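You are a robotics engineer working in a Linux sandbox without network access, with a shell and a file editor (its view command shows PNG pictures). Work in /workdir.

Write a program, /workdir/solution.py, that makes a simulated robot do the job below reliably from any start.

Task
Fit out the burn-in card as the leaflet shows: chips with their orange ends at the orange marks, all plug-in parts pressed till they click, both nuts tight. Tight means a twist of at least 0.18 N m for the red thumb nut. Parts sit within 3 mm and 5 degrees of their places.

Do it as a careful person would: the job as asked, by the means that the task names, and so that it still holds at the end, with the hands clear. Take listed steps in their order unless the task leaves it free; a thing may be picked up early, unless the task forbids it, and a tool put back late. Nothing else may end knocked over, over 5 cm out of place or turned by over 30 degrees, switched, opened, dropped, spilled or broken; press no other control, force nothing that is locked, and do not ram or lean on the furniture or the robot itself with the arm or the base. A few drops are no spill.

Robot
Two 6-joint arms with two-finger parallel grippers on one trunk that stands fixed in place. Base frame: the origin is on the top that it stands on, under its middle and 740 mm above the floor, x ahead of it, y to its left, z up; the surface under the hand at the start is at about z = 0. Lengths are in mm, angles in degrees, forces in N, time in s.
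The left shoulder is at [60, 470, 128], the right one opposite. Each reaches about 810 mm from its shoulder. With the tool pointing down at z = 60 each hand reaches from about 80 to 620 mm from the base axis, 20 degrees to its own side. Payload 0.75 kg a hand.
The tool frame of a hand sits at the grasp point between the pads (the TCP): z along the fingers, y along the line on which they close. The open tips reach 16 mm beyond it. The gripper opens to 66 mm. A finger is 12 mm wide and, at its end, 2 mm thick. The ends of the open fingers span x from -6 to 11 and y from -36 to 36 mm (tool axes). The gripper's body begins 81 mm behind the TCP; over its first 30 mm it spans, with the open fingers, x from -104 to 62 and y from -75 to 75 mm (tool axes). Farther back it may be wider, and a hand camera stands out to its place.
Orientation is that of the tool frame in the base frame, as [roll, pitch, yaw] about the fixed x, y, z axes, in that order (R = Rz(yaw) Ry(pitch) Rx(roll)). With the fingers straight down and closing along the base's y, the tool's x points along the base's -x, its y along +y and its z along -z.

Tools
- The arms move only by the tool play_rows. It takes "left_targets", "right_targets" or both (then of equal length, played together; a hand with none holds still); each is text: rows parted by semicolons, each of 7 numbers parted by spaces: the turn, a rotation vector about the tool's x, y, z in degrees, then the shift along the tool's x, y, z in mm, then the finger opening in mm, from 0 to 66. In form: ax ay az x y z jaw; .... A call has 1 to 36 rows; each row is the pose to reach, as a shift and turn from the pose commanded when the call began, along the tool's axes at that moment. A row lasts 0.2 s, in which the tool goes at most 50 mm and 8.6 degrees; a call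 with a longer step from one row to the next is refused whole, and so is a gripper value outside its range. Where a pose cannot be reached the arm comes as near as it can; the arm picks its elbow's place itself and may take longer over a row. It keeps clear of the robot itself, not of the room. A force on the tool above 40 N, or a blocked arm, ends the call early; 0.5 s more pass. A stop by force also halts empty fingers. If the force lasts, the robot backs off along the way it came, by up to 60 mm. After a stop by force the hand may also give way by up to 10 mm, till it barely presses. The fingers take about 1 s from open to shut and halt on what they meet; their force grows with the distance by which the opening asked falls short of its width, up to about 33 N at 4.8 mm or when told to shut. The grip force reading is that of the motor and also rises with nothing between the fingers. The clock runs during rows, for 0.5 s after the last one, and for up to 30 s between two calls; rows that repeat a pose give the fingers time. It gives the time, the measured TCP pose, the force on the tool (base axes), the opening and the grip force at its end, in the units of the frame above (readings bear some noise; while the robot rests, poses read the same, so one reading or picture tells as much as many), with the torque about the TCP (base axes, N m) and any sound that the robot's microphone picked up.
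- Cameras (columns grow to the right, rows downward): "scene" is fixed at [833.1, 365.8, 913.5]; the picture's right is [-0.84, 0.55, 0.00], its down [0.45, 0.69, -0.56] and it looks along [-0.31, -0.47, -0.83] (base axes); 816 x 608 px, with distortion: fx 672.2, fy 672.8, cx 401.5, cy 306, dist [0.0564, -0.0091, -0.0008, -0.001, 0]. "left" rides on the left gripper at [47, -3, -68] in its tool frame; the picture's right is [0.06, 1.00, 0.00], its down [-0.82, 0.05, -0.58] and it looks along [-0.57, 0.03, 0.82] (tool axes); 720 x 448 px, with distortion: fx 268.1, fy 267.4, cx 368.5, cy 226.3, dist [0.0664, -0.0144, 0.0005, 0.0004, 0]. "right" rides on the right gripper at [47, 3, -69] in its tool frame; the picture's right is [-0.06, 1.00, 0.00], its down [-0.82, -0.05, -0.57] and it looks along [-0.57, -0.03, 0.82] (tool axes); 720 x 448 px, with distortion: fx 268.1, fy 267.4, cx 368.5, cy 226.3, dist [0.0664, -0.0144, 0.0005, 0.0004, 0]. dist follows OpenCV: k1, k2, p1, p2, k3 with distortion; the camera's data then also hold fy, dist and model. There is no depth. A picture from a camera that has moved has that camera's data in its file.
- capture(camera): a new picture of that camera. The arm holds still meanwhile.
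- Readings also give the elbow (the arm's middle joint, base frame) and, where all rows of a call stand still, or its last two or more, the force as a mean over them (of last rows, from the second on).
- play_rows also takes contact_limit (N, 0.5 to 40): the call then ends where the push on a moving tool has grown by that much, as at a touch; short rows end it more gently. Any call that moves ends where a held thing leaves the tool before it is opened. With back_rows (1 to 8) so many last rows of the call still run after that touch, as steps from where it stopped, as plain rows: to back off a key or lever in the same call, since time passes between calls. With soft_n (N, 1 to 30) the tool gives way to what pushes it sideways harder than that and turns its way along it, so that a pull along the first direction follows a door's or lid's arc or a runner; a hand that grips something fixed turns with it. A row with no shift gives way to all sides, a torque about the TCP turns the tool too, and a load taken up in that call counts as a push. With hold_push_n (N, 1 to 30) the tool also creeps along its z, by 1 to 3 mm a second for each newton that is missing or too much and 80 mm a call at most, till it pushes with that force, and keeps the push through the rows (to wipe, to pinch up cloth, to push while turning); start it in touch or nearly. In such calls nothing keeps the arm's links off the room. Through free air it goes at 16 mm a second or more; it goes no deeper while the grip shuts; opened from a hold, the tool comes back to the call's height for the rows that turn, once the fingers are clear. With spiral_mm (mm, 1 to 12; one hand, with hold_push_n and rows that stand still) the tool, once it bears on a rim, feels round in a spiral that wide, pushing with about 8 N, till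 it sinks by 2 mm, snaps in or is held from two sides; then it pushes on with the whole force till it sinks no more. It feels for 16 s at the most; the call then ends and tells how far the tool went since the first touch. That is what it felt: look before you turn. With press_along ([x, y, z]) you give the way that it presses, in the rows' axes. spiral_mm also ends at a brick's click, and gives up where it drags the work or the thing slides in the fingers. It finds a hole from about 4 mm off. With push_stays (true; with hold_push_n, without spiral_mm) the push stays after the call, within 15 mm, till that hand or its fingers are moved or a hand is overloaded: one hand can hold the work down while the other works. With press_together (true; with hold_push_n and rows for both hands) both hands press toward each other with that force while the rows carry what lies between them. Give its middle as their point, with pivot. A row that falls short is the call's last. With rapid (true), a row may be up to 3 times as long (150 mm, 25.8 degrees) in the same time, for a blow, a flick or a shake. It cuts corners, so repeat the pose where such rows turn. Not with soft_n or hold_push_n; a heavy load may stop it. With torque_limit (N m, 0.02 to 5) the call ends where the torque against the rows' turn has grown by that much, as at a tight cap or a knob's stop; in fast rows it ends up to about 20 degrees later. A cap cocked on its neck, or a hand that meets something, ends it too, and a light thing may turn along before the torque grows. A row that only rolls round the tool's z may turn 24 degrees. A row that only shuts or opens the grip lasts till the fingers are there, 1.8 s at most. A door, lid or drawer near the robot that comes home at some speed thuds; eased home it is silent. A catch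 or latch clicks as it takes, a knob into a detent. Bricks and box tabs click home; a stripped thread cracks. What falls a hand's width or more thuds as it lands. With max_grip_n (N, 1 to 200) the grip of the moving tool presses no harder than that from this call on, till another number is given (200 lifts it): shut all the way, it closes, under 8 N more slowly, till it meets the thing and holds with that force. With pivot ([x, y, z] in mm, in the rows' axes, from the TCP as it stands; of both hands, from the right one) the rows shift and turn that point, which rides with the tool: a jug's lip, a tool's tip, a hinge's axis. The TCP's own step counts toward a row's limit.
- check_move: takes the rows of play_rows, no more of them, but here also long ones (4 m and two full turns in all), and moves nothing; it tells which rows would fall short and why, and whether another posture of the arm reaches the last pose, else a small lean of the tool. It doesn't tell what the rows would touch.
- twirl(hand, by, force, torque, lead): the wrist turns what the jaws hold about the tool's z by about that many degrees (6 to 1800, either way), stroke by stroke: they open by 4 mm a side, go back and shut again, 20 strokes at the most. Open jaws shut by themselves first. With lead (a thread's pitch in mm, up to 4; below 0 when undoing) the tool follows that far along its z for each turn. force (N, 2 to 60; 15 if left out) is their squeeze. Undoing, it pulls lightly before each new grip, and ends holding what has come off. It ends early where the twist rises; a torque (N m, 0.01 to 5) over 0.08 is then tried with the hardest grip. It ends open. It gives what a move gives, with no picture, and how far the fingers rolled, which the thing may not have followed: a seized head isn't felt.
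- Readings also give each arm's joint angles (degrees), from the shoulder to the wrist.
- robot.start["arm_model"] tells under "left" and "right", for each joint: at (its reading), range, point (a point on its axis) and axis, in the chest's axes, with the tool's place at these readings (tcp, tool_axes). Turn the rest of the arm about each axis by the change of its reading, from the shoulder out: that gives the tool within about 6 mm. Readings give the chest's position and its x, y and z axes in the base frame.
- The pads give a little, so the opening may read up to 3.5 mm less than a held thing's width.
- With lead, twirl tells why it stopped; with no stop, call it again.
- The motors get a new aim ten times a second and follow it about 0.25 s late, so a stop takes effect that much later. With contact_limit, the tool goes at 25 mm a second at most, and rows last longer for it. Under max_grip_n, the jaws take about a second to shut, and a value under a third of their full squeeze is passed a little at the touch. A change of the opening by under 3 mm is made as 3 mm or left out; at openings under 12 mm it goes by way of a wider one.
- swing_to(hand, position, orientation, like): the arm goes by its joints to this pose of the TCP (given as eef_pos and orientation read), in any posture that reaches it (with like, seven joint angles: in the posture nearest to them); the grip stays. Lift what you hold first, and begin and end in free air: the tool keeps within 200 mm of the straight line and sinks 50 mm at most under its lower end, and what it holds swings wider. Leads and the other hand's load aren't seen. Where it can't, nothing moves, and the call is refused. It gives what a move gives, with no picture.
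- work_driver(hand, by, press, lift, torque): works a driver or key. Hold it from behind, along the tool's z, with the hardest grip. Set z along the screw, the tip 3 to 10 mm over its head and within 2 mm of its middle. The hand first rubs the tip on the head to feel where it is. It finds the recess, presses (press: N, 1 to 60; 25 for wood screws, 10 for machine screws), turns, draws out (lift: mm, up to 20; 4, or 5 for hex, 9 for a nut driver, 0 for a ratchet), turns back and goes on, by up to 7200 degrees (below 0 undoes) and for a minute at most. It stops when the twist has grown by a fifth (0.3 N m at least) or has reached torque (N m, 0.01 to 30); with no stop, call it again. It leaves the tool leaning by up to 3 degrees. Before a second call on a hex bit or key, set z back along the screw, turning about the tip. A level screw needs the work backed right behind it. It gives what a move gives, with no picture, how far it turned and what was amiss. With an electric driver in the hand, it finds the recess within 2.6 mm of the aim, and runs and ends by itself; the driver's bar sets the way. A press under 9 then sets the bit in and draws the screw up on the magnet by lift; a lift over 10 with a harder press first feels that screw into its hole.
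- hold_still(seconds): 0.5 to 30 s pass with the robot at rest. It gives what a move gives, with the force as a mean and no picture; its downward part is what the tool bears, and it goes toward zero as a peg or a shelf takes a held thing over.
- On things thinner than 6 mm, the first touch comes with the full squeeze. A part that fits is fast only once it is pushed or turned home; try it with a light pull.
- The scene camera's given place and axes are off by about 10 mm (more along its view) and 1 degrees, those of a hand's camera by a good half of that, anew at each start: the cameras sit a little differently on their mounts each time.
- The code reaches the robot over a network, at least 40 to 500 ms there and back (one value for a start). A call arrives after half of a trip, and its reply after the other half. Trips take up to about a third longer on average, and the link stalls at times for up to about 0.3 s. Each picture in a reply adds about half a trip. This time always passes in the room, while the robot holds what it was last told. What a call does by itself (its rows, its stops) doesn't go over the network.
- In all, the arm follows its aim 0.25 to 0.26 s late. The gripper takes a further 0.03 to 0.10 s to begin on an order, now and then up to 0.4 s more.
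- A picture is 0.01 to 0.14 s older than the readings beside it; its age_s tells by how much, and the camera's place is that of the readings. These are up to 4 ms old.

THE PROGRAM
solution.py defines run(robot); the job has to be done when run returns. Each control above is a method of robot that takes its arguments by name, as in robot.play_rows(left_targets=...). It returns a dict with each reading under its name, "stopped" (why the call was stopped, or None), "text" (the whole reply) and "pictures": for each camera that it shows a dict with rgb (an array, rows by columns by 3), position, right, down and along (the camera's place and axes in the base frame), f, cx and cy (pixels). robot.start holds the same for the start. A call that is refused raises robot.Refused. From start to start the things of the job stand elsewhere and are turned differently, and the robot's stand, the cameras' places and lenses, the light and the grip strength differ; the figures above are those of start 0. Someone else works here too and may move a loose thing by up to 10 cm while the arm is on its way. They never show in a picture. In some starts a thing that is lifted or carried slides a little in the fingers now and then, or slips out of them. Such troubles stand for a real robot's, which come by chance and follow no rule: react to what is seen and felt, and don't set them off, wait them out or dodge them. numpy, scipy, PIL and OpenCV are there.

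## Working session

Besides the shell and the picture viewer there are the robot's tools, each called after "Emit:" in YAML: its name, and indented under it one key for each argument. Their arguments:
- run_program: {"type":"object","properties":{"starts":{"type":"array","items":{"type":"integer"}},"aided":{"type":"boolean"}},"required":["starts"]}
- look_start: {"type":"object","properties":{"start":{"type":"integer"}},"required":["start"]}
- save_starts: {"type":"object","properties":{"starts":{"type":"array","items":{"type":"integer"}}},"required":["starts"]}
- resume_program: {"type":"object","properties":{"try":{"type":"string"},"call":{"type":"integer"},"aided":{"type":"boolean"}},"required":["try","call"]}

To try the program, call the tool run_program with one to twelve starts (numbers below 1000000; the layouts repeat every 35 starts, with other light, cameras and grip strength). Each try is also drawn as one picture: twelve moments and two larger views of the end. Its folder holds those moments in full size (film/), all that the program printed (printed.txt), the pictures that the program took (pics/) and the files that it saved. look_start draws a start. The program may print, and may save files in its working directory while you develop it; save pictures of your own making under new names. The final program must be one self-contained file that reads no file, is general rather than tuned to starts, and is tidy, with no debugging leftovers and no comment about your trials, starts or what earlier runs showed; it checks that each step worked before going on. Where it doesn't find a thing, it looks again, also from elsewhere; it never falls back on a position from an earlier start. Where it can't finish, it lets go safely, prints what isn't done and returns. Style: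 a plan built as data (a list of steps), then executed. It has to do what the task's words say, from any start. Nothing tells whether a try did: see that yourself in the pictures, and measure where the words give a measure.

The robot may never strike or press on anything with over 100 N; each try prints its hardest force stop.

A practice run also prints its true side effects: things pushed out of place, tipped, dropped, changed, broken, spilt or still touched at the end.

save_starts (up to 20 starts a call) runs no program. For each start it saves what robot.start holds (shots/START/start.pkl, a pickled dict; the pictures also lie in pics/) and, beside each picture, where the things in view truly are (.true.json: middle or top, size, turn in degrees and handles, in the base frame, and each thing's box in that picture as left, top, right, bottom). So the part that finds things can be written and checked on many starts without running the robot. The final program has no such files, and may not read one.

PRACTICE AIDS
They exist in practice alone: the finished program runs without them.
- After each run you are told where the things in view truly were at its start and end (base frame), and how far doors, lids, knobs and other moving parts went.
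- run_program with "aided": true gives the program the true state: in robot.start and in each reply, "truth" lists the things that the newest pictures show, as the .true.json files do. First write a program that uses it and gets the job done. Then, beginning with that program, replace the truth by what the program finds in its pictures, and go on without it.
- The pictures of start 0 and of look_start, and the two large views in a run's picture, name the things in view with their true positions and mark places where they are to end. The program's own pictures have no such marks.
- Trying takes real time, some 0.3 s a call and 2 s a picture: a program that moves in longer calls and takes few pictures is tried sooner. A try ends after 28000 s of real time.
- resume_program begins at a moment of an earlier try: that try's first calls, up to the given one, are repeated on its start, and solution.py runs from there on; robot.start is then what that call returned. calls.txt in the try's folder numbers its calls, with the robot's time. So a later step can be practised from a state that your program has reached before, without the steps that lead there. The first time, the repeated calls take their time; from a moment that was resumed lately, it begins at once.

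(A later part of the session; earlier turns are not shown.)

```bash
cd /workdir; cat src/50_calibration.py src/55_space.py src/60_arm.py
```

```text
# ---------------------------------------------------------------- calibration


class Calibration:
    """How an arm and its camera truly stand: joint offsets, camera mount and base, six numbers each."""
    SPREAD = np.array([.01, 3, 3, 3, 3, 3, 6, 6, 6, .6, .6, .6, 25, 25, 5, .5, .5, 2])
    SCATTER = np.diag([.3, .3, .3, .06, .06, .06]) ** 2

    def __init__(self, shoulder, mount):
        self.shoulder, self.given_mount = shoulder, mount
        self.values = np.zeros(18)
        self.card_sights, self.finger_sights = [], []

    def base(self, values=None):
        return shift(self.shoulder) @ twist((self.values if values is None else values)[12:])

    def mount(self, values=None):
        return self.given_mount @ twist((self.values if values is None else values)[6:12])

    def frames(self, q):
        base = self.base()
        return [base @ pose for pose in joint_frames(np.zeros(3), q + self.values[:6])]

    def tool(self, q, values=None):
        values = self.values if values is None else values
        return self.base(values) @ forward(np.zeros(3), q + values[:6])

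    def joints(self, tool):
        return inverse(np.zeros(3), inv(self.base()) @ tool) - self.values[:6]

    @staticmethod
    def sight(view, fit, scatter):
        """A fit as seen from the camera, with the weights of its errors."""
        weights = np.linalg.inv(np.linalg.cholesky(np.linalg.inv(fit.information + 1e-4 * np.eye(6)) + scatter))
        return inv(view.pose) @ fit.pose, weights

    def add_card(self, q, view, fit, card):
        self.card_sights.append((q, card, *self.sight(view, fit, self.SCATTER)))
        self.solve()

    def add_fingers(self, view, fit):
        self.finger_sights.append(self.sight(view, fit, self.SCATTER))
        self.solve()

    def solve(self):
        cards = [np.array(column) for column in zip(*self.card_sights)]
        fingers = [np.array(column) for column in zip(*self.finger_sights)]

        def misfits(values):
            out = [values / self.SPREAD]
            if cards:
                q, card, seen, weights = cards
                out.append(weights @ offset(card, self.tool(q, values) @ self.mount(values) @ seen)[..., None])
            if fingers:
                seen, weights = fingers
                out.append(weights @ untwist(self.mount(values) @ seen)[..., None])
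            return np.concatenate([part.ravel() for part in out])

        self.values = least_squares(misfits, self.values, loss="soft_l1", f_scale=2., max_nfev=20).x


# ---------------------------------------------------------------- free space


class Space:
    """The table as a map of heights. A solid is the corners of a convex body; it fills all room below its top."""
    ORIGIN = np.array([-250., -950.])
    SHAPE = (1900, 1200)

    def __init__(self, solids, bases=()):
        self.solids, self.bases, self.maps = list(solids), list(bases), {}

    def heights(self, margin, bases):
        """Tenths of a millimetre, with every solid grown by the margin."""
        if (margin, bases) not in self.maps:
            layers = [(solid[:, 2].max() + up * margin, out * margin, solid)
                      for solid in self.solids + self.bases * bases for up, out in ((.5, 1.), (1., .6))]
            heights = np.full(self.SHAPE, 10 * margin, np.int16)
            for top, out, solid in sorted(layers, key=lambda layer: layer[0]):
                hull = cv2.convexHull(np.round((solid[:, :2] - self.ORIGIN) * 16).astype(np.int32))
                cv2.fillConvexPoly(heights, hull, round(10 * top), shift=4)
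                cv2.polylines(heights, [hull], True, round(10 * top), max(1, round(2 * out - 1)), shift=4)
            self.maps[margin, bases] = heights
        return self.maps[margin, bases]

    def above(self, points, margin, bases=True):
        """How high the lowest of each set of points lies over the solids grown by the margin."""
        cells = (points[..., :2] + (.5 - self.ORIGIN)).astype(np.int32)
        rows, columns = cells[..., 1].clip(0, self.SHAPE[0] - 1), cells[..., 0].clip(0, self.SHAPE[1] - 1)
        return (points[..., 2] - self.heights(margin, bases)[rows, columns] / 10).min(-1)

    def open_spots(self, low, high, room, count, spacing):
        """Flat places with room around them on the table or a tray, between two corners; first those that both arms reach best."""
        heights = self.heights(0, True)
        flat = ((heights == 0) | (heights == 10 * TRAY_FLOOR)).astype(np.uint8)
        (left, top), (right, bottom) = (np.array([low, high]) - self.ORIGIN).astype(int)
        free = cv2.distanceTransform(flat, cv2.DIST_L2, 3)[top:bottom, left:right]
        x, y = np.meshgrid(np.arange(left, right) + self.ORIGIN[0], np.arange(top, bottom) + self.ORIGIN[1])
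        merit = np.where(free > room, 1000 + np.minimum(free, room + 15) - .15 * np.hypot(x - 60, np.abs(y) + 470), 0)
        spots = []
        while len(spots) < count and merit.max() > 0:
            column, row = cv2.minMaxLoc(merit)[3]
            cv2.circle(merit, (column, row), spacing, 0, -1)
            spots.append((x[row, column], y[row, column], heights[row + top, column + left] / 10))
        return np.array(spots).reshape(-1, 3)

    def clearance(self, frames, fingers, margin):
        """The same for a whole arm. Its bulkier pieces keep a wider berth than the fingers' points."""
        return np.minimum.reduce([self.above(carry(frames[-1], fingers), margin),
                                  self.above(carry(frames[-1], HAND_BODY), margin + 5),
                                  self.above(link_points(frames), margin + 42, bases=False)])


# ---------------------------------------------------------------- moving an arm

SHOULDER = np.eye(6)[1]
CRUISE = 40.  # no hand travels lower than this, in case something has been moved into its way


class Mishap(Exception):
    """Something went wrong that a fresh look and another try may put right."""


def read_pose(reply, side):
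    pose = shift(reply[f"{side}_eef_pos"])
    pose[:3, :3] = Rotation.from_euler("xyz", reply[f"{side}_orientation"], degrees=True).as_matrix()
    return pose


class Arm:
    """One arm. `q` is what its joints read and `aim` what they were last told; friction keeps the two apart."""
    STIFFNESS = np.array([72, 255, 240, 70, 70, 10.4])  # N m per radian
    LAGS = np.array([[-.17, -.2, -.9, -.17, -.2, -.17], [.17, 0, .05, .17, .2, .17]])  # falling, rising
    LEEWAY = np.array([[.3, 1, .8, .3, .4, .3], [.3, .3, .5, .3, .4, .3]])  # how far the true lags may differ
    RELUCTANCE = np.array([1.5, .05, 30, .05, .05, .05])  # to use a joint for fine moves

    def __init__(self, robot, side):
        self.robot, self.side = robot, side
        self.signs = np.array([-1, 1, 1, -1, 1, -1] if side == "left" else [1] * 6)
        self.shoulder = np.add(robot.start["chest position"], robot.start["arm_model"][side]["point"][1])
        mount = inv(read_pose(robot.start, side)) @ View(robot.start["pictures"][side]).pose
        self.model = Calibration(self.shoulder, mount)
        self.lags, self.jaw, self.clicked = self.LAGS.copy(), OPEN, False
        self.part = self.held_width = None
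        self.grasped = self.hold = None  # the part's pose in the tool's frame: as it was taken, and as it was last seen
        self.read(robot.start)
        self.lose_aim()

    @property
    def tool(self):
        return self.model.tool(self.q)

    def read(self, reply):
        coarse = np.delete(reply[f"{self.side}_joint angles"], 2) * self.signs
        self.q = joints_near(self.shoulder, coarse, read_pose(reply, self.side))
        self.width = reply[f"{self.side}_grip_width"]
        self.force = np.array(reply[f"{self.side}_ft_force"])
        self.stopped = reply["stopped"]
        self.listen(reply)

    def listen(self, reply):
        """A part snaps as it goes home, and pops if it comes out again."""
        sounds = str(reply.get("heard"))
        if "snap" in sounds or "pop" in sounds:
            self.clicked = sounds.rfind("snap") > sounds.rfind("pop")

    def lag(self, q, rising):
        """How far the aim has to lead each joint. Raising the arm takes the more, the farther it reaches out."""
        load = np.sin(np.radians(np.cumsum(q[[1, 2, 4]]) + (11, 0, 0))) @ (.56, .3, .1)
        return np.where(rising, self.lags[1], self.lags[0]) - np.where(rising, .5, 2.9) * max(load, .1) * SHOULDER

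    def learn_lag(self, steps):
        """Adapts to the lag that is left after a move through free air."""
        surprise = (self.aim - self.q - self.lag(self.q, steps > 0)).clip(-.5, .5) * (np.abs(steps) > .02)
        self.lags[(steps > 0).astype(int), range(6)] += (.5 + .4 * SHOULDER) * surprise
        self.lags = self.lags.clip(self.LAGS - self.LEEWAY, self.LAGS + self.LEEWAY)

    def slack(self):
        """The aim at which the arm stays where it is and pushes on nothing."""
        return self.q + (self.lag(self.q, True) + self.lag(self.q, False)) / 2

    def lose_aim(self):
        self.aim, self.aim_known = self.slack(), False

    def regain_aim(self):
        """Rows count from the aim, so after a stop it is set outright. For free air only."""
        if not self.aim_known:
            aim = np.clip(self.aim, JOINT_LOW, JOINT_HIGH)
            pose = forward(self.shoulder, aim)
            self.read(self.robot.swing_to(
                hand=self.side, position=pose[:3, 3].tolist(), like=np.insert(aim * self.signs, 2, 0).tolist(),
                orientation=Rotation.from_matrix(pose[:3, :3]).as_euler("xyz", degrees=True).tolist()))
            self.aim, self.aim_known = aim, not self.stopped

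    def play(self, aims, jaw=None, rest=0, **options):
        """Plays a row for each aim, with more put in where one would be too long, and rests for some rows."""
        self.jaw = self.jaw if jaw is None else float(np.clip(jaw, 0, OPEN))
        aims = np.vstack([self.aim, aims, *[aims[-1]] * rest])
        poses = forward(self.shoulder, aims)
        distance, angle = apart(poses[:-1], poses[1:])
        steps = np.abs(np.diff(aims, axis=0))
        turning = np.where(steps[:, :5].any(1), angle / 8.4, steps[:, 5] / 23)  # a pure roll may be faster
        counts = np.ceil(np.maximum(distance / 49, turning)).astype(int).clip(1)
        aims = np.vstack([np.linspace(a, b, n + 1)[1:] for a, b, n in zip(aims, aims[1:], counts)])
        for chunk in np.split(aims, range(36, len(aims), 36)):
            moves = untwist(inv(forward(self.shoulder, self.aim)) @ forward(self.shoulder, chunk))
            rows = ";".join(" ".join(f"{v:.3f}" for v in (*move[3:], *move[:3], self.jaw)) for move in moves)
            self.read(self.robot.play_rows(**{f"{self.side}_targets": rows}, **options))
            self.aim = chunk[-1]
            if self.stopped:
                self.lose_aim()
                raise Mishap(f"the {self.side} arm was stopped: {self.stopped}")

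    def ease(self, aim, rows=2, rest=2):
        self.play(np.linspace(self.aim, aim, rows + 1)[1:], rest=rest)

    def grip(self, jaw, squeeze=200):
        self.play([self.aim], jaw, max_grip_n=squeeze)

    def paced(self, path, speed):
        """Rows along a path of joint angles, `speed` mm a row at most, starting and ending gently."""
        distance, angle = apart(forward(self.shoulder, path[:-1]), forward(self.shoulder, path[1:]))
        effort = np.maximum.reduce([distance / speed, angle / min(8, speed / 2), np.abs(np.diff(path, axis=0)).max(1) / 10])
        done = np.concatenate([[0], np.cumsum(effort)])
        count = int(np.ceil(done[-1] + 1))
        pace = np.minimum(1, (np.minimum(np.arange(count), np.arange(count)[::-1]) + 1) / 2)
        marks = np.cumsum(pace) / pace.sum() * done[-1]
        return np.column_stack([np.interp(marks, done, column) for column in path.T])

    def follow(self, path, speed, jaw=None):
        """Takes the joints along a path, each aim leading by the lag that friction causes."""
        if not (np.isfinite(path).all() and within_limits(path[-1], -1.5)):
            raise Mishap(f"the {self.side} arm cannot reach that far")
        rows = self.paced(np.vstack([self.q, path]), speed)
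        steps, lag, aims = np.diff(np.vstack([self.q, rows]), axis=0), self.aim - self.q, []
        for row, step in zip(rows, steps):
            kept = lag.clip(self.lag(row, False) - .3, self.lag(row, True) + .3)
            lag = np.where(np.abs(step) < .02, kept, self.lag(row, step > 0))
            aims.append(row + lag)
        self.play(aims, jaw, rest=1)
        if np.abs(self.q - rows[-1]).max() > 4:
            self.lose_aim()
            raise Mishap(f"the {self.side} arm did not get where it was sent")

    def glide(self, tool, speed):
        """Moves the tool in a straight line."""
        start = self.tool
        self.follow(self.model.joints(nudge(start, np.linspace(0, 1, 9)[1:, None] * offset(start, tool))), speed)

    def rise(self, height, speed=12.):
        """Lifts the tool: straight up where the arm can, else by the shoulder."""
        above = shift(0, 0, height) @ self.tool
        if within_limits(self.model.joints(above)):
            self.glide(above, speed)
        else:
            self.follow([self.q + height / self.slopes(TIP)[2, 1] * SHOULDER], speed)

    def slopes(self, point):
        """The nudge of a point of the tool for one degree of each joint, as columns."""
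        return offset(self.tool @ shift(point), self.model.tool(self.q + .01 * np.eye(6)) @ shift(point)).T / .01

    def step(self, steps, rows=2):
        """Moves some joints by small angles, and leaves the aims of the others as they are."""
        goal = self.q + steps
        self.ease(np.where(steps == 0, self.aim, goal + self.lag(goal, steps > 0)), rows)

    def trim(self, tool, point, tolerance=.25, turning=.6):
        """Sets the wrist so that lowering the shoulder will bring a point of the tool to where that pose has it.

        Wrist and shoulder are the joints that make small moves best. `turning` counts a degree of heading in mm.
        """
        weights = np.array([1, 1, 1, .15, .15, turning])
        for _ in range(5):
            slopes = weights[:, None] * self.slopes(point)
            error = weights * offset(self.tool @ shift(point), tool @ shift(point))
            steps = np.linalg.solve(slopes.T @ slopes + np.diag(self.RELUCTANCE ** 2), slopes.T @ error)
            steps *= (np.abs(steps) * np.linalg.norm(slopes, axis=0) > tolerance) * (1 - SHOULDER)
            if not steps.any():
                break
            self.step(steps)
            self.learn_lag(steps)

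    def height(self, point):
        return carry(self.tool, point)[2]

    def lower(self, height, point):
        """Lowers a point of the tool by the shoulder alone, to a height or till it is held up. Gives how far it stays above."""
        stalls = 0
        while (drop := self.height(point) - height) > .9 and stalls < 2:
            stage = drop / np.ceil(drop / 8)
            self.step(stage / -self.slopes(point)[2, 1] * SHOULDER, 3)
            stalls += self.height(point) - height > drop - stage / 3
        return drop

    def hang(self, height, point):
        """Brings a point of the tool to a height in free air: by the shoulder alone, and from above."""
        for _ in range(6):
            drop = self.height(point) - height
            if -1 < drop < .8 and self.aim[1] - self.q[1] > self.lag(self.q, True)[1] - .2:
                break
            drop -= 0 if 0 < drop < 3 else 1.2 if drop > 0 else 3
            steps = drop / -self.slopes(point)[2, 1] * SHOULDER
            self.step(steps, int(np.ceil(abs(drop) / 6)) + 1)
            self.learn_lag(steps)

    def approach(self, tool, point, height, jaw=None):
        """Sets the joints for a pose, except that the shoulder holds a point of the tool that high above it."""
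        goal = self.model.joints(tool)
        for _ in range(3):
            if jaw in (None, self.jaw) and (np.abs(goal - self.q) < (.25, 90, .35, 2, 2, 2)).all():
                break
            steps = goal + (height + 8) / self.slopes(point)[2, 1] * SHOULDER - self.q
            self.follow([self.q + steps], 12., jaw)
            self.learn_lag(steps)
        self.hang(carry(tool, point)[2] + height, point)

    def press(self, tool, force, point):
        """Pushes a point of the tool down with about that force, on the vertical through a pose."""
        q = self.model.joints(shift(0, 0, self.height(point) - carry(tool, point)[2]) @ tool)
        slopes = self.slopes(point)
        torques = np.degrees(-force * slopes[2]) / 1000
        self.ease(q + self.lag(q, np.linalg.solve(slopes, -np.eye(6)[2]) > 0) + np.degrees(torques / self.STIFFNESS), 3)

    def relax(self):
        """Takes the push off the tool and leaves it where it is."""
        self.ease(self.slack(), 3, 0)

    def hand_points(self, jaw=None):
        if self.part:
            return np.vstack([finger_points(self.width), carry(self.hold, self.part.kind.rims.points), self.part.kind.solid(self.hold)])
        jaw = self.width if jaw is None else jaw
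        return finger_points(max(jaw, self.width), min(jaw, self.width))

    def travel(self, goal, space, jaw=None, margin=14):
        """Goes to joint angles, with the shoulder raised as far as it takes to pass over everything."""
        if not within_limits(goal, -1.5):
            raise Mishap(f"the {self.side} arm cannot reach that far")
        straight, lifts, points = np.linspace(self.q, goal, 41), np.arange(0, 80, 2.), self.hand_points(jaw)
        raised = straight[:, None] - lifts[:, None] * SHOULDER
        frames = self.model.frames(raised)
        able = ((raised[..., 1] >= JOINT_LOW[1]) | (lifts == 0)) & (carry(frames[-1], points)[..., 2].min(-1) > CRUISE)
        for berth in (margin, 6, 2):
            free = able & (space.clearance(frames, points, berth) > 0)
            if free.any(1).all():
                break
        else:
            raise Mishap(f"there is no clear way for the {self.side} arm")
        needed = lifts[free.argmax(1)]
        apart_by = np.abs(np.arange(41)[:, None] - np.arange(41)).clip(1) - 1
        lift = (needed - apart_by * np.abs(goal - self.q).max() / 60).max(1).clip(0)
        lift = np.minimum(lift, np.where(free, lifts, 0).max(1))
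        path = np.vstack([straight - lift[:, None] * SHOULDER, goal])
        if not self.aim_known:
            self.follow(np.linspace(self.q, path[0] - SHOULDER, 3), 20.)
            self.regain_aim()
        self.follow(np.vstack([np.linspace(a, b, 4)[1:] for a, b in zip([self.q, *path], path)]), 45., jaw)

    def capture(self):
        """A picture from the hand's camera, at the pose that the calibration gives it."""
        reply = self.robot.capture(camera=self.side)
        self.listen(reply)
        view = View(reply["pictures"][self.side])
        view.q, view.opening = self.q, self.width
        self.place_view(view)
        return view

    def place_view(self, view):
        tool = self.model.tool(view.q)
        view.pose, view.free = tool @ self.model.mount(), np.ones_like(view.free)
        mask_fingers(view, tool, view.opening, 4 if self.model.finger_sights else 25)

    def viewpoints(self, target, distance, slants, space, margin):
        """Joint angles from which the camera sees the target past the fingers, and its lines of sight."""
        slant, azimuth, roll = (v.ravel() for v in np.meshgrid(slants, np.arange(0, 360, 20), np.arange(0, 360, 30)))
        sights = shift(target) @ turn(2, azimuth) @ turn(1, 180 - slant) @ turn(2, roll)
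        q = self.model.joints(sights @ shift(0, 0, -distance) @ inv(SIGHT))
        good = within_limits(q, 3) & (np.abs(q[:, 3]) < 80) & (q[:, 4] > 20)
        q, sights = q[good], sights[good]
        good = space.clearance(self.model.frames(q), self.hand_points(OPEN), margin) > 0
        return q[good], sights[good, :3, 2]
```

```bash
cd /workdir; cat src/65_room.py src/68_finding.py src/70_planner.py
```

```text
# ---------------------------------------------------------------- finding the card, the trays and the leaflet

LEAFLET_SIZE = (420., 298.)
LEAFLET_LEAN = shift(0, 0, 5.5) @ turn(1, -30)
TRAY_SIZES = ((300., 272.), (300., 282.))
TRAY_FLOOR, TRAY_RIM = 8., 12.5
GRID_CELL = 4.
GRID = np.stack(np.meshgrid(np.arange(50, 850, GRID_CELL), np.arange(-800, 800, GRID_CELL)), -1)


def colour_lead(view, channel, rivals):
    """By what share one colour channel exceeds the stronger of its rivals."""
    return (view.smooth[..., channel] - view.smooth[..., rivals].max(-1)) / (view.smooth[..., channel] + 15)


def from_above(view, values, z):
    """A picture of values as a plan of the table."""
    return view.sample(view.project(np.dstack([GRID, np.full(GRID.shape[:2], z)])), values.astype(np.float32))


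def find_pattern(plan, patches, count, spacing):
    """The poses at which level patches (x, y, length, width, weight) best match a plan."""
    found, half = [], 70
    for yaw in range(-180, 180, 4):
        kernel = np.zeros((2 * half + 1,) * 2, np.float32)
        for x, y, length, width, weight in patches:
            corners = block(turn(2, yaw) @ shift(x, y, 0), (length, width, 0))[:, :2] / GRID_CELL + half
            cv2.fillConvexPoly(kernel, cv2.convexHull(np.round(16 * corners).astype(np.int32)), weight, shift=4)
        score = cv2.filter2D(plan, -1, kernel, borderType=cv2.BORDER_CONSTANT)
        for _ in range(count):
            _, best, _, cell = cv2.minMaxLoc(score)
            cv2.circle(score, cell, int(spacing / GRID_CELL), -1e9, -1)
            found.append((best, shift(*GRID[cell[::-1]], 0) @ turn(2, yaw)))
    chosen = []
    for _, pose in sorted(found, key=lambda item: -item[0]):
        if len(chosen) < count and all(apart(pose, other)[0] > spacing for other in chosen):
            chosen.append(pose)
    return chosen


def best_fit(views, model, starts, spread, radii, enough, **options):
    """Fits from one start after the other, till one is good enough."""
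    best = None
    for start in starts:
        fit = fit_edges(views, model, start, spread, radii, **options)
        best = fit if best is None or fit.hits > best.hits else best
        if best.share >= enough and best.hits > 40:
            break
    return best


def steps_around(length, reach=(1, 1, 1)):
    """The steps to the neighbours in a grid, shortest first."""
    return length * np.array(sorted(itertools.product(*(range(-n, n + 1) for n in reach)), key=np.linalg.norm), float)


def level(pose, z=0.):
    return shift(pose[0, 3], pose[1, 3], z) @ turn(2, heading(pose[:3, 0]))


def find_card(view, share):
    """Fits the card in a picture of the whole table. Gives None unless that share of its edges is found."""
    greenness = np.clip(colour_lead(view, 1, [0]) / .12, 0, 1) * (colour_lead(view, 2, [1]) < .03) - .2
    patches = [(0, 0, 225, 304, -.5), (0, 0, *BOARD_SIZE, 1.)] + [(*socket[:4], -.5) for socket in SOCKETS.values()]
    roughs = find_pattern(from_above(view, greenness, BOARD_Z), patches, 4, 20)
    starts = [shift(step) @ rough @ turn(2, flip) for rough in roughs for step in steps_around(12, (2, 2, 0)) for flip in (0, 180)]
    fit = best_fit([view], card_edges, starts, [20, 20, 20, 1, 1, 4], (10, 6, 4, 3, 2), .75)
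    return fit if fit.share > share and fit.hits > 80 else None


def find_trays(view):
    """Pose and size of each tray."""
    trays = []
    blueness = np.clip(colour_lead(view, 2, [0]) / .2, 0, 1) - .5
    for rough in find_pattern(from_above(view, blueness, TRAY_RIM), [(0, 0, 350, 325, -3.), (0, 0, 300, 275, 1.)], 2, 280):
        options = []
        for size, yaw in itertools.product(TRAY_SIZES, (0, 90)):
            edges = Edges.join([e for _, _, e in rectangle(0, 0, TRAY_RIM, *size, [25] * 4, (-1, 0, 1))])
            fit = fit_edges([view], lambda eye: edges, rough @ turn(2, yaw), [20, 20, 2, .1, .1, 4], (12, 8, 4, 3, 2))
            options.append((fit.hits, level(fit.pose), size))
        hits, pose, size = max(options, key=lambda option: option[0])
        if hits > 25:
            trays.append((pose, size))
    return trays


def find_table(view, card):
    """The outline of the table top: that of the bare patches which lie around the card."""
    bare = cv2.morphologyEx((from_above(view, view.likeness("table"), 0) > 50).astype(np.uint8), cv2.MORPH_OPEN, np.ones((5, 5)))
    count, patches = cv2.connectedComponents(bare)
    near = np.linalg.norm(GRID - card[:2, 3], axis=-1) < 330
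    points = GRID[np.isin(patches, [k for k in range(1, count) if (patches[near] == k).any()])]
    return cv2.convexHull(points.astype(np.float32))


def leaflet_edges(_):
    """The sheet's rim, and that of its picture from above."""
    pieces = []
    for (left, right, low, high), count, tint in (((-210, 210, 0, 298), 16, (0, 0, 0)), ((52.5, 149, 11, 79), 8, (-.33,) * 3)):
        a, b, c, d = (0, left, low), (0, right, low), (0, right, high), (0, left, high)
        pieces += [Edges.line(*side, count, tint) for side in ((a, b, -Z), (b, c, Y), (c, d, Z), (d, a, -Y))]
    return Edges.join(pieces).moved(LEAFLET_LEAN)


def find_leaflet(view):
    """The pose of the leaflet's foot, found by the two dark green pictures on its bottom row, or None."""
    paleness = np.log(view.smooth.min(2) + 15) - np.clip(colour_lead(view, 1, [0]) / .2, 0, 1)
    paleness = cv2.GaussianBlur(paleness, (0, 0), 1.5)
    dark = [(0, y, z) for y in (62, 100, 139) for z in (18, 32)] + [(0, -138, 38), (0, -95, 25), (0, -65, 42)]
    pale = [(0, y, z) for y in (-185, -25, 25, 175) for z in (20, 65)] + [(0, -135, 14), (0, -65, 80)]
    best = []
    for yaw in range(-24, 25, 4):
        x, y = (v.ravel() for v in np.meshgrid(np.arange(100, 400, 6), np.arange(-350, 350, 6)))
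        poses = shift(np.column_stack([x, y, 0 * x])) @ turn(2, yaw)
        inked, blank = (np.sort(view.sample(view.project(carry(poses @ LEAFLET_LEAN, p)), paleness)) for p in (dark, pale))
        score = blank[:, :6].mean(1) - inked[:, -6:].mean(1)
        best += [(score[k], poses[k]) for k in np.argsort(-score)[:5]]
    starts = [pose for _, pose in sorted(best, key=lambda item: -item[0])]
    fit = best_fit([view], leaflet_edges, starts, [10, 10, 5, .6, .6, 4], (8, 5, 3, 2), .7)
    return level(fit.pose) if fit.hits > 40 else None


def leaflet_solids(foot):
    width, length = LEAFLET_SIZE
    return [block(foot @ LEAFLET_LEAN @ shift(0, 0, s), (6, width + 6, 12)) for s in np.arange(5, length + 5, 10)]


def tray_solids(pose, size):
    rims = [block(pose @ shift(outward * (np.array([*size, 0]) / 2 - 2.5) + TRAY_RIM / 2 * Z),
                  np.where(outward, 5, (*size, TRAY_RIM))) for outward in (X, -X, Y, -Y)]
    return rims + [block(pose @ shift(0, 0, TRAY_FLOOR / 2), (*size, TRAY_FLOOR))]


def card_solids(card):
    blocks = [(0, 0, *CARD_SIZE)] + [(x, y, 8, 8, STUD_TOP) for x, y in STUDS.values()]
    blocks += [(x, y, length, width, BOARD_Z + height) for x, y, length, width, height in SOCKETS.values()]
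    blocks += [(17, y, 28, 12, BOARD_Z + 10) for y in (-120, 120)]  # capacitors
    return [block(card @ shift(x, y, top / 2), (length, width, top)) for x, y, length, width, top in blocks]


# ---------------------------------------------------------------- finding and measuring parts


def match(view, kind, poses):
    """For each pose: how well the colours in and around the part's outline agree, and what share of it shows."""
    eyes = carry(inv(poses), [view.eye])[:, 0]
    rims = kind.rims.only(slice(None, None, 2))
    rim = kind.facing(eyes)[:, ::2].prod(-1) < 0
    across = unit(np.cross(rims.along, rims.points - eyes[:, None]))
    across *= np.sign((across * rims.outward).sum(-1, keepdims=True))
    width = 2.2 * np.maximum(1, np.linalg.norm(eyes, axis=1) / view.focal[0])[:, None, None]
    inner, outer = (view.project(carry(poses, rims.points + way * width * across)) for way in (-1, 1))
    shown = rim * view.sample(inner, view.free, nearest=True) * view.sample(outer, view.free, nearest=True)
    inside, outside = (view.sample(pixels, view.likeness(kind.colour)) / 100 for pixels in (inner, outer))
    step = ramp(np.linalg.norm(view.sample(inner) - view.sample(outer), axis=-1), 10, 45)
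    score = ((.5 * inside + .5 * (inside - outside).clip(0) * step + .2 * step) * shown).sum(1) / (1.2 * shown.sum(1) + 1e-6)
    for x, y, z, length, width, colour in kind.marks:
        pixels = view.project(carry(poses, block(shift(x, y, z), (.5 * length, .6 * width, 0))[::2]))
        marked = view.sample(pixels, view.likeness(colour)).mean(1) / 100
        score += .3 * (marked - .7) * (unit(eyes)[:, 2] > .3) - .1 * (unit(eyes)[:, 2] <= .3)
    return score - .12 * kind.squat * (np.abs(poses[:, 2, 2]) < .7), shown.sum(1) / rim.sum(1)


def shade_in(view, kind, pose):
    """The log of the brightness of the part's upper face against that of the ground around it."""
    solid = kind.solid(pose)
    top = solid[np.argsort(-solid[:, 2])[:kind.sides]]
    ring = pose[:3, 3] + carry(turn(2, np.arange(0, 360, 20)), [(min(kind.size[0], 40), 0, 0)])[:, 0]
    inside, around = (view.sample(view.project(points)).max(1) for points in ((top + top.mean(0)) / 2, ring))
    return np.log((np.median(inside) + 8) / (np.percentile(around, 65) + 8))


def agreement(views, kind, pose):
    """The match over all pictures that show the place, from 0 to about 1."""
    scores, weights, shades = [], [], []
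    for view in views:
        (score,), (shown,) = match(view, kind, pose[None])
        if shown > (.2 if kind is BAR else .55):
            scores.append(score)
            weights.append(shown * view.focal[0] / np.linalg.norm(view.eye - pose[:3, 3]))
            shades.append(0 if kind.shade is None else shade_in(view, kind, pose) - kind.shade)
    if not scores:
        return 0.
    return np.average(scores, weights=weights) - .6 * ramp(abs(np.median(shades)), .15 if kind.shade is None or kind.shade > -.5 else .5, 1.2)


def showing(views, point, most):
    """The pictures that show a point best."""
    views = [view for view in views if view.shows(point + 8 * CORNERS).mean() > .5]
    return sorted(views, key=lambda view: np.linalg.norm(view.eye - point) / view.focal[0])[:most]


def fit_part(views, kind, pose, spread, coarse=(6, 4, 2)):
    """Fits by colour first, which shadows do not disturb, and then by the edges themselves."""
    rough = fit_edges([view.tinted(kind.colour) for view in views], kind.silhouette, pose, spread, coarse, least=8.)
    return fit_edges(views, kind.edges, rough.pose, spread, (2.5, 2, 2), least=4., prior=pose)


def seeds(view, colour, radius):
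    """Points on the table at the middles of blobs of a colour, given how wide such a part is at least."""
    pixels = np.stack(np.meshgrid(*(np.arange(n) for n in view.free.shape[::-1])), -1)
    mask = view.likeness(colour) > 50
    mask = cv2.morphologyEx(mask.astype(np.uint8), cv2.MORPH_OPEN, np.ones((3, 3)))
    depth = cv2.distanceTransform(cv2.morphologyEx(mask, cv2.MORPH_CLOSE, np.ones((7, 7))) & view.free, cv2.DIST_L2, 5)
    depth = cv2.GaussianBlur(depth, (0, 0), 2)
    peaks = pixels[(depth >= cv2.dilate(depth, np.ones((13, 13)))) & (depth > 1.2)]
    if not len(peaks):
        return np.zeros((0, 3))
    points = view.at_height(peaks, 20)
    wide = depth[peaks[:, 1], peaks[:, 0]] * np.linalg.norm(points - view.eye, axis=1) / view.focal[0]
    return points[np.argsort(-wide)][(np.sort(wide)[::-1] > radius) & (np.sort(wide)[::-1] < 36)]


def guesses(view, kind, point, ground):
    """Poses in which a part may lie near a point. `ground` gives the tilts and heights that the place allows."""
    step = 30 if kind.sides > 4 else 5 if kind is BAR else 15
    ways = (turn(2, np.arange(0, 360 if kind.marks else 180, step))[:, None] @ kind.rests()).reshape(-1, 4, 4)
    poses = np.vstack([kind.set_on(tilt @ ways, height) for tilt, height in ground(point, kind)])
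    ray = point - view.eye
    poses[:, :2, 3] = view.eye[:2] + ray[:2] * (poses[:, 2:3, 3] - view.eye[2]) / ray[2]
    return poses


def identify(views, kind, point, ground):
    """The best pose for a part of this kind near a point, with its agreement."""
    views = showing(views, point, 4)
    if not views:
        return 0., None
    poses = guesses(views[0], kind, point, ground)
    for steps, kept in ((steps_around(6, (1, 1, 0)), 40), (steps_around(3, (1, 1, 0)), 40)):
        poses = (shift(steps)[:, None] @ poses).reshape(-1, 4, 4)
        scores = 0
        for view in views[:1 if len(poses) > 1000 else 3]:
            score, shown = match(view, kind, poses)
            scores = scores + np.where(shown > .5, score, .3)
        poses = poses[np.argsort(-scores)[:kept]]
    if agreement(views, kind, poses[0]) < .35:
        return 0., None
    starts = []
    for pose in poses:
        if len(starts) < 4 and all(apart(pose @ kind.lookalikes, other)[1].min() > 14 for other in starts):
            starts.append(pose)
    fits = [fit_part(views, kind, pose, [6, 6, 2, 3, 3, 12]) for pose in starts]
    return max(((agreement(views, kind, fit.pose) * (.6 + .4 * min(1, fit.share / .7)), fit.pose) for fit in fits),
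               key=lambda item: item[0])


def find_parts(views, wanted, ground, allowed):
    """Finds parts by kind, `wanted[kind]` of each at most, at points that `allowed` lets pass."""
    candidates = []
    for colour in dict.fromkeys(kind.colour for kind in wanted):
        kinds = [kind for kind in wanted if kind.colour == colour]
        tried = [(shift(0, 0, -99), 0)]
        for view in views:
            for point in seeds(view, "orange", 1.5) if colour == "chip" else seeds(view, colour, 4.5):
                ray = unit(point - view.eye)
                if not allowed(point) or any(np.linalg.norm(np.cross(pose[:3, 3] - point, ray)) < reach for pose, reach in tried):
                    continue
                tried.append((shift(point), 7))
                for kind in kinds:
                    starts = [point] if colour != "chip" else point + steps_around(13, (1, 1, 0))[1:5]
                    score, pose = max((identify(views, kind, start, ground) for start in starts), key=lambda item: item[0])
                    if score > .5:
                        candidates.append((score, kind, pose))
                        tried.append((pose, (20 if score > .7 else 8)))
    found = []
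    for score, kind, pose in sorted(candidates, key=lambda item: -item[0]):
        crowded = any(apart(pose, other.pose)[0] < .4 * (kind.size[:2].min() + other.kind.size[:2].min()) for other in found)
        if not crowded and sum(other.kind is kind for other in found) < wanted[kind]:
            found.append(Part(kind, pose))
    return found


def find_bar(views, allowed):
    """The best pose for the clamp bar, with its agreement."""
    shown = sum(from_above(view, view.free, 24) for view in views)
    drab = sum(from_above(view, view.likeness("drab") / 100 * view.free, 24) for view in views) / shown.clip(1e-3)
    plan = np.where(shown > .5, drab - .3, 0).astype(np.float32)
    options = [(0., None)]
    for rough in find_pattern(plan, [(0, 0, 290, 46, -.7), (0, 0, *BAR.size[:2], 1.)], 4, 15):
        if allowed(rough[:3, 3]):
            pose = fit_part(views, BAR, rough @ shift(0, 0, 21), [8, 8, 2, 1, .5, 3], (10, 6, 4, 2)).pose
            poses = pose @ shift(np.arange(-40, 41, 2.)[:, None] * X)
            scores = sum(score * shown for score, shown in (match(view, BAR, poses) for view in views))
            fit = fit_part(views, BAR, poses[scores.argmax()], [4, 4, 2, 1, .5, 2])
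            options.append((agreement(views, BAR, fit.pose) * (.6 + .4 * min(1, fit.share / .7)), fit.pose))
    return max(options, key=lambda option: option[0])


def label_contrast(view, kind, pose):
    """How sharply a picture shows the part's top (pixels a millimetre), and how much a label stands out on it."""
    length, width, (ink, window) = kind.label
    x, y = np.meshgrid(*(np.arange(1.5 - half, half - 1.4, .5) for half in kind.size[:2] / 2))
    points = carry(pose, np.dstack([x, y, np.full(x.shape, kind.size[2] / 2)]))
    inside, sight = (np.abs(x) < length / 2) & (np.abs(y) < width / 2), view.eye - points.mean((0, 1))
    if not view.shows(points)[inside].all():
        return 0., 0.
    inked = np.log(cv2.GaussianBlur(view.sample(view.project(points)), (0, 0), 1) + 20) @ np.float32(ink)
    strokes = cv2.morphologyEx(inked, cv2.MORPH_TOPHAT, np.ones(window))[inside]
    return unit(sight) @ pose[:3, 2] * view.focal[0] / np.linalg.norm(sight), np.sqrt(np.mean(strokes ** 2))


# ---------------------------------------------------------------- choosing hands and grasps

HOVER = 42.  # how high over a part the hand stops to look
GAPE = 10.  # how much wider than a part the fingers open
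REGRASP_COST = 1.
PAD = np.array([(x, 0, z) for z in range(-20, 17) for x in range(-16, 17)
                if -1.5 - .36 * (16.5 - z) < x < 8.3 + .2 * (16.5 - z)])


def upward(pose):
    """That axis of a pose which points up most."""
    axis = np.abs(pose[2, :3]).argmax()
    return pose[:3, axis] * np.sign(pose[2, axis])


@dataclass
class Grasps:
    """Ways to hold a part: poses of the tool in the part's frame, the widths held, and how poor each hold is."""
    poses: np.ndarray
    widths: np.ndarray
    flaws: np.ndarray

    @staticmethod
    @functools.cache
    def of(kind):
        """A round part is held on the axis about which the wrist rolls, others by the middle of the fingertips."""
        poses, widths, flaws = [], [], []
        step, tip = (5, TIP * Z) if kind.sides > 4 else (15, TIP)
        sideways = (0,) if kind.sides > 4 else range(-60, 61, 15) if kind is BAR else (-3, 0, 3)
        for axis in kind.closings:
            across, along = np.delete(np.eye(3), axis, 0)
            face = kind.size * (1, max(np.tan(np.pi / kind.sides), .4), 1) / 2 + 1e-6
            for way, angle, u, v in itertools.product((1, -1), range(0, 360, step), sideways, (-3, 0, 2, 6)):
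                closing = way * np.eye(3)[axis]
                pose = frame(np.cross(closing, along), closing, along, u * across + v * along) @ turn(1, angle) @ shift(-tip)
                pad = carry(pose, PAD)
                pad = pad[(np.abs(pad) < face).all(1)]
                if len(pad) >= 35 and (np.abs(carry(pose, HAND_BODY)) > kind.size / 2 + 12).any(1).all():
                    poses.append(pose)
                    widths.append(kind.size[axis])
                    flaws.append(.6 * (1 - ramp(len(pad), 35, 170)) + .04 * np.linalg.norm(pad.mean(0)[:2]))
        return Grasps(np.array(poses), np.array(widths), np.array(flaws))

    @staticmethod
    def pokes(kind):
        """Poses of the shut fingertips on a part's top, with their lower corner at its middle."""
        yaw, lean = (v.ravel() for v in np.meshgrid(np.arange(0, 360, 15), np.arange(-45, 46, 5)))
        corner = TIP - 4 * np.sign(lean)[:, None] * X
        poses = shift(0, 0, kind.solid(np.eye(4))[:, 2].max()) @ turn(2, yaw) @ turn(1, 180 + lean) @ shift(-corner)
        return Grasps(poses, 0 * yaw, .1 * np.abs(np.sin(np.radians(yaw))))


def hold_costs(arm, space, poses, grasps, lean_cost, among=True):
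    """How awkward each grasp is at each pose of a part; infinite where the arm cannot take it."""
    ups = np.array([upward(pose) for pose in poses])
    costs = np.full((len(poses), len(grasps.poses)), np.inf)
    closing, pointing = (np.einsum("pi,pij,gj->pg", ups, poses[:, :3, :3], grasps.poses[:, :3, axis]) for axis in (1, 2))
    for width in np.unique(grasps.widths):
        which, how = np.nonzero((np.abs(closing) < .2) & (pointing < -.45) & (grasps.widths == width) & among)
        tools = poses[which] @ grasps.poses[how]
        q = arm.model.joints(tools)
        which, how, tools, q = (column[within_limits(q, 2)] for column in (which, how, tools, q))
        above = arm.model.joints(shift(HOVER * ups[which]) @ tools)
        good = within_limits(above, 2) & (np.abs(q - above).max(1) < 40)
        which, how, q, above = which[good], how[good], q[good], above[good]
        frames, fingers = arm.model.frames(q), finger_points(min(width + GAPE, OPEN), width)
        room = space.clearance(frames, fingers, 2)
        strain = (ramp(np.minimum(q[:, 2], above[:, 2]), 45, 20) ** 2 + ramp(np.minimum(q[:, 4], above[:, 4]), 30, 8)
                  + .5 * ramp(np.abs(q[:, 3]), 60, 150) + .2 * ramp(np.abs(q[:, 5]), 90, 170))
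        lean, slant = (np.degrees(np.arccos(np.clip(-frames[-1][:, 2, :3] @ way, -1, 1))) for way in (Z, unit(Z - .58 * X)))
        cramped = space.above(carry(frames[-1], fingers), 5) < -3
        awkward = .4 * cramped + .6 * strain + lean_cost * ((lean / 45) ** 2 + (q[:, 3] / 90) ** 2) + .1 * (slant / 45) ** 2
        costs[which, how] = np.where(room > 0, awkward, np.inf)
    return costs + grasps.flaws / 2


def resting_poses(kind, spots, rests):
    """The poses in which a part may be set down at each spot, given the ways in which it is to lie."""
    yaws = np.arange(0, 180, 5) if kind is BAR else np.arange(0, 360, 30)
    ways = kind.set_on((turn(2, yaws)[:, None] @ rests).reshape(-1, 4, 4), 0)
    return (shift(spots)[:, None] @ ways).reshape(-1, 4, 4)


@dataclass
class Move:
    """One carry of a part: the grasp in its frame, and the pose that it is brought to."""
    arm: Arm
    grasp: np.ndarray
    width: float
    place: np.ndarray
    final: bool
    cost: float


def plan_move(arms, space, part, goals, places, lean_cost):
    """The first carry of the cheapest series that brings a part to one of the goals, or None.

    The part may be set down at `places` on its way, to be taken anew by the same hand or the other.
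    """
    kind, grasps = part.kind, Grasps.of(part.kind)
    count = len(grasps.poses)

    def costs(poses, leaning=.25, among=np.ones(2 * count, bool)):
        return np.hstack([hold_costs(arm, space, poses, grasps, leaning, among[k * count:][:count])
                          for k, arm in enumerate(arms)]).astype(np.float32)

    def move(state, place, final, cost):
        twin = kind.equals[starts[:, state].argmin()]
        return Move(arms[state // count], twin @ grasps.poses[state % count], grasps.widths[state % count],
                    place @ inv(twin), final, cost)

    starts, ends = costs(part.pose @ kind.equals), costs(goals, lean_cost)
    first, last = starts.min(0), ends.min(0)
    state = (first + last).argmin()
    best = move(state, goals[ends[:, state].argmin()], True, (first + last)[state])
    useful = np.isfinite(first) | np.isfinite(last)
    handy = np.tile(grasps.flaws < np.median(grasps.flaws), 2)
    table = np.full((len(places), 2 * count), np.inf, np.float32)
    for regrasps, among in ((1, useful), (3, handy & ~useful)):
        if not len(places) or best.cost <= first.min() + last.min() + min(regrasps, 2) * REGRASP_COST + .6:
            break
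        table = np.minimum(table, np.vstack([costs(some, among=among) for some in np.split(places, range(36, len(places), 36))]))
        onward = last
        for _ in range(regrasps):
            onward = table + (table + np.minimum(last, onward.reshape(-1, 2 * count).min(0))).min(1, keepdims=True) + REGRASP_COST
        totals = first + onward
        place, state = np.unravel_index(totals.argmin(), totals.shape)
        if totals[place, state] < best.cost:
            best = move(state, places[place], False, totals[place, state])
    return best if np.isfinite(best.cost) else None
```

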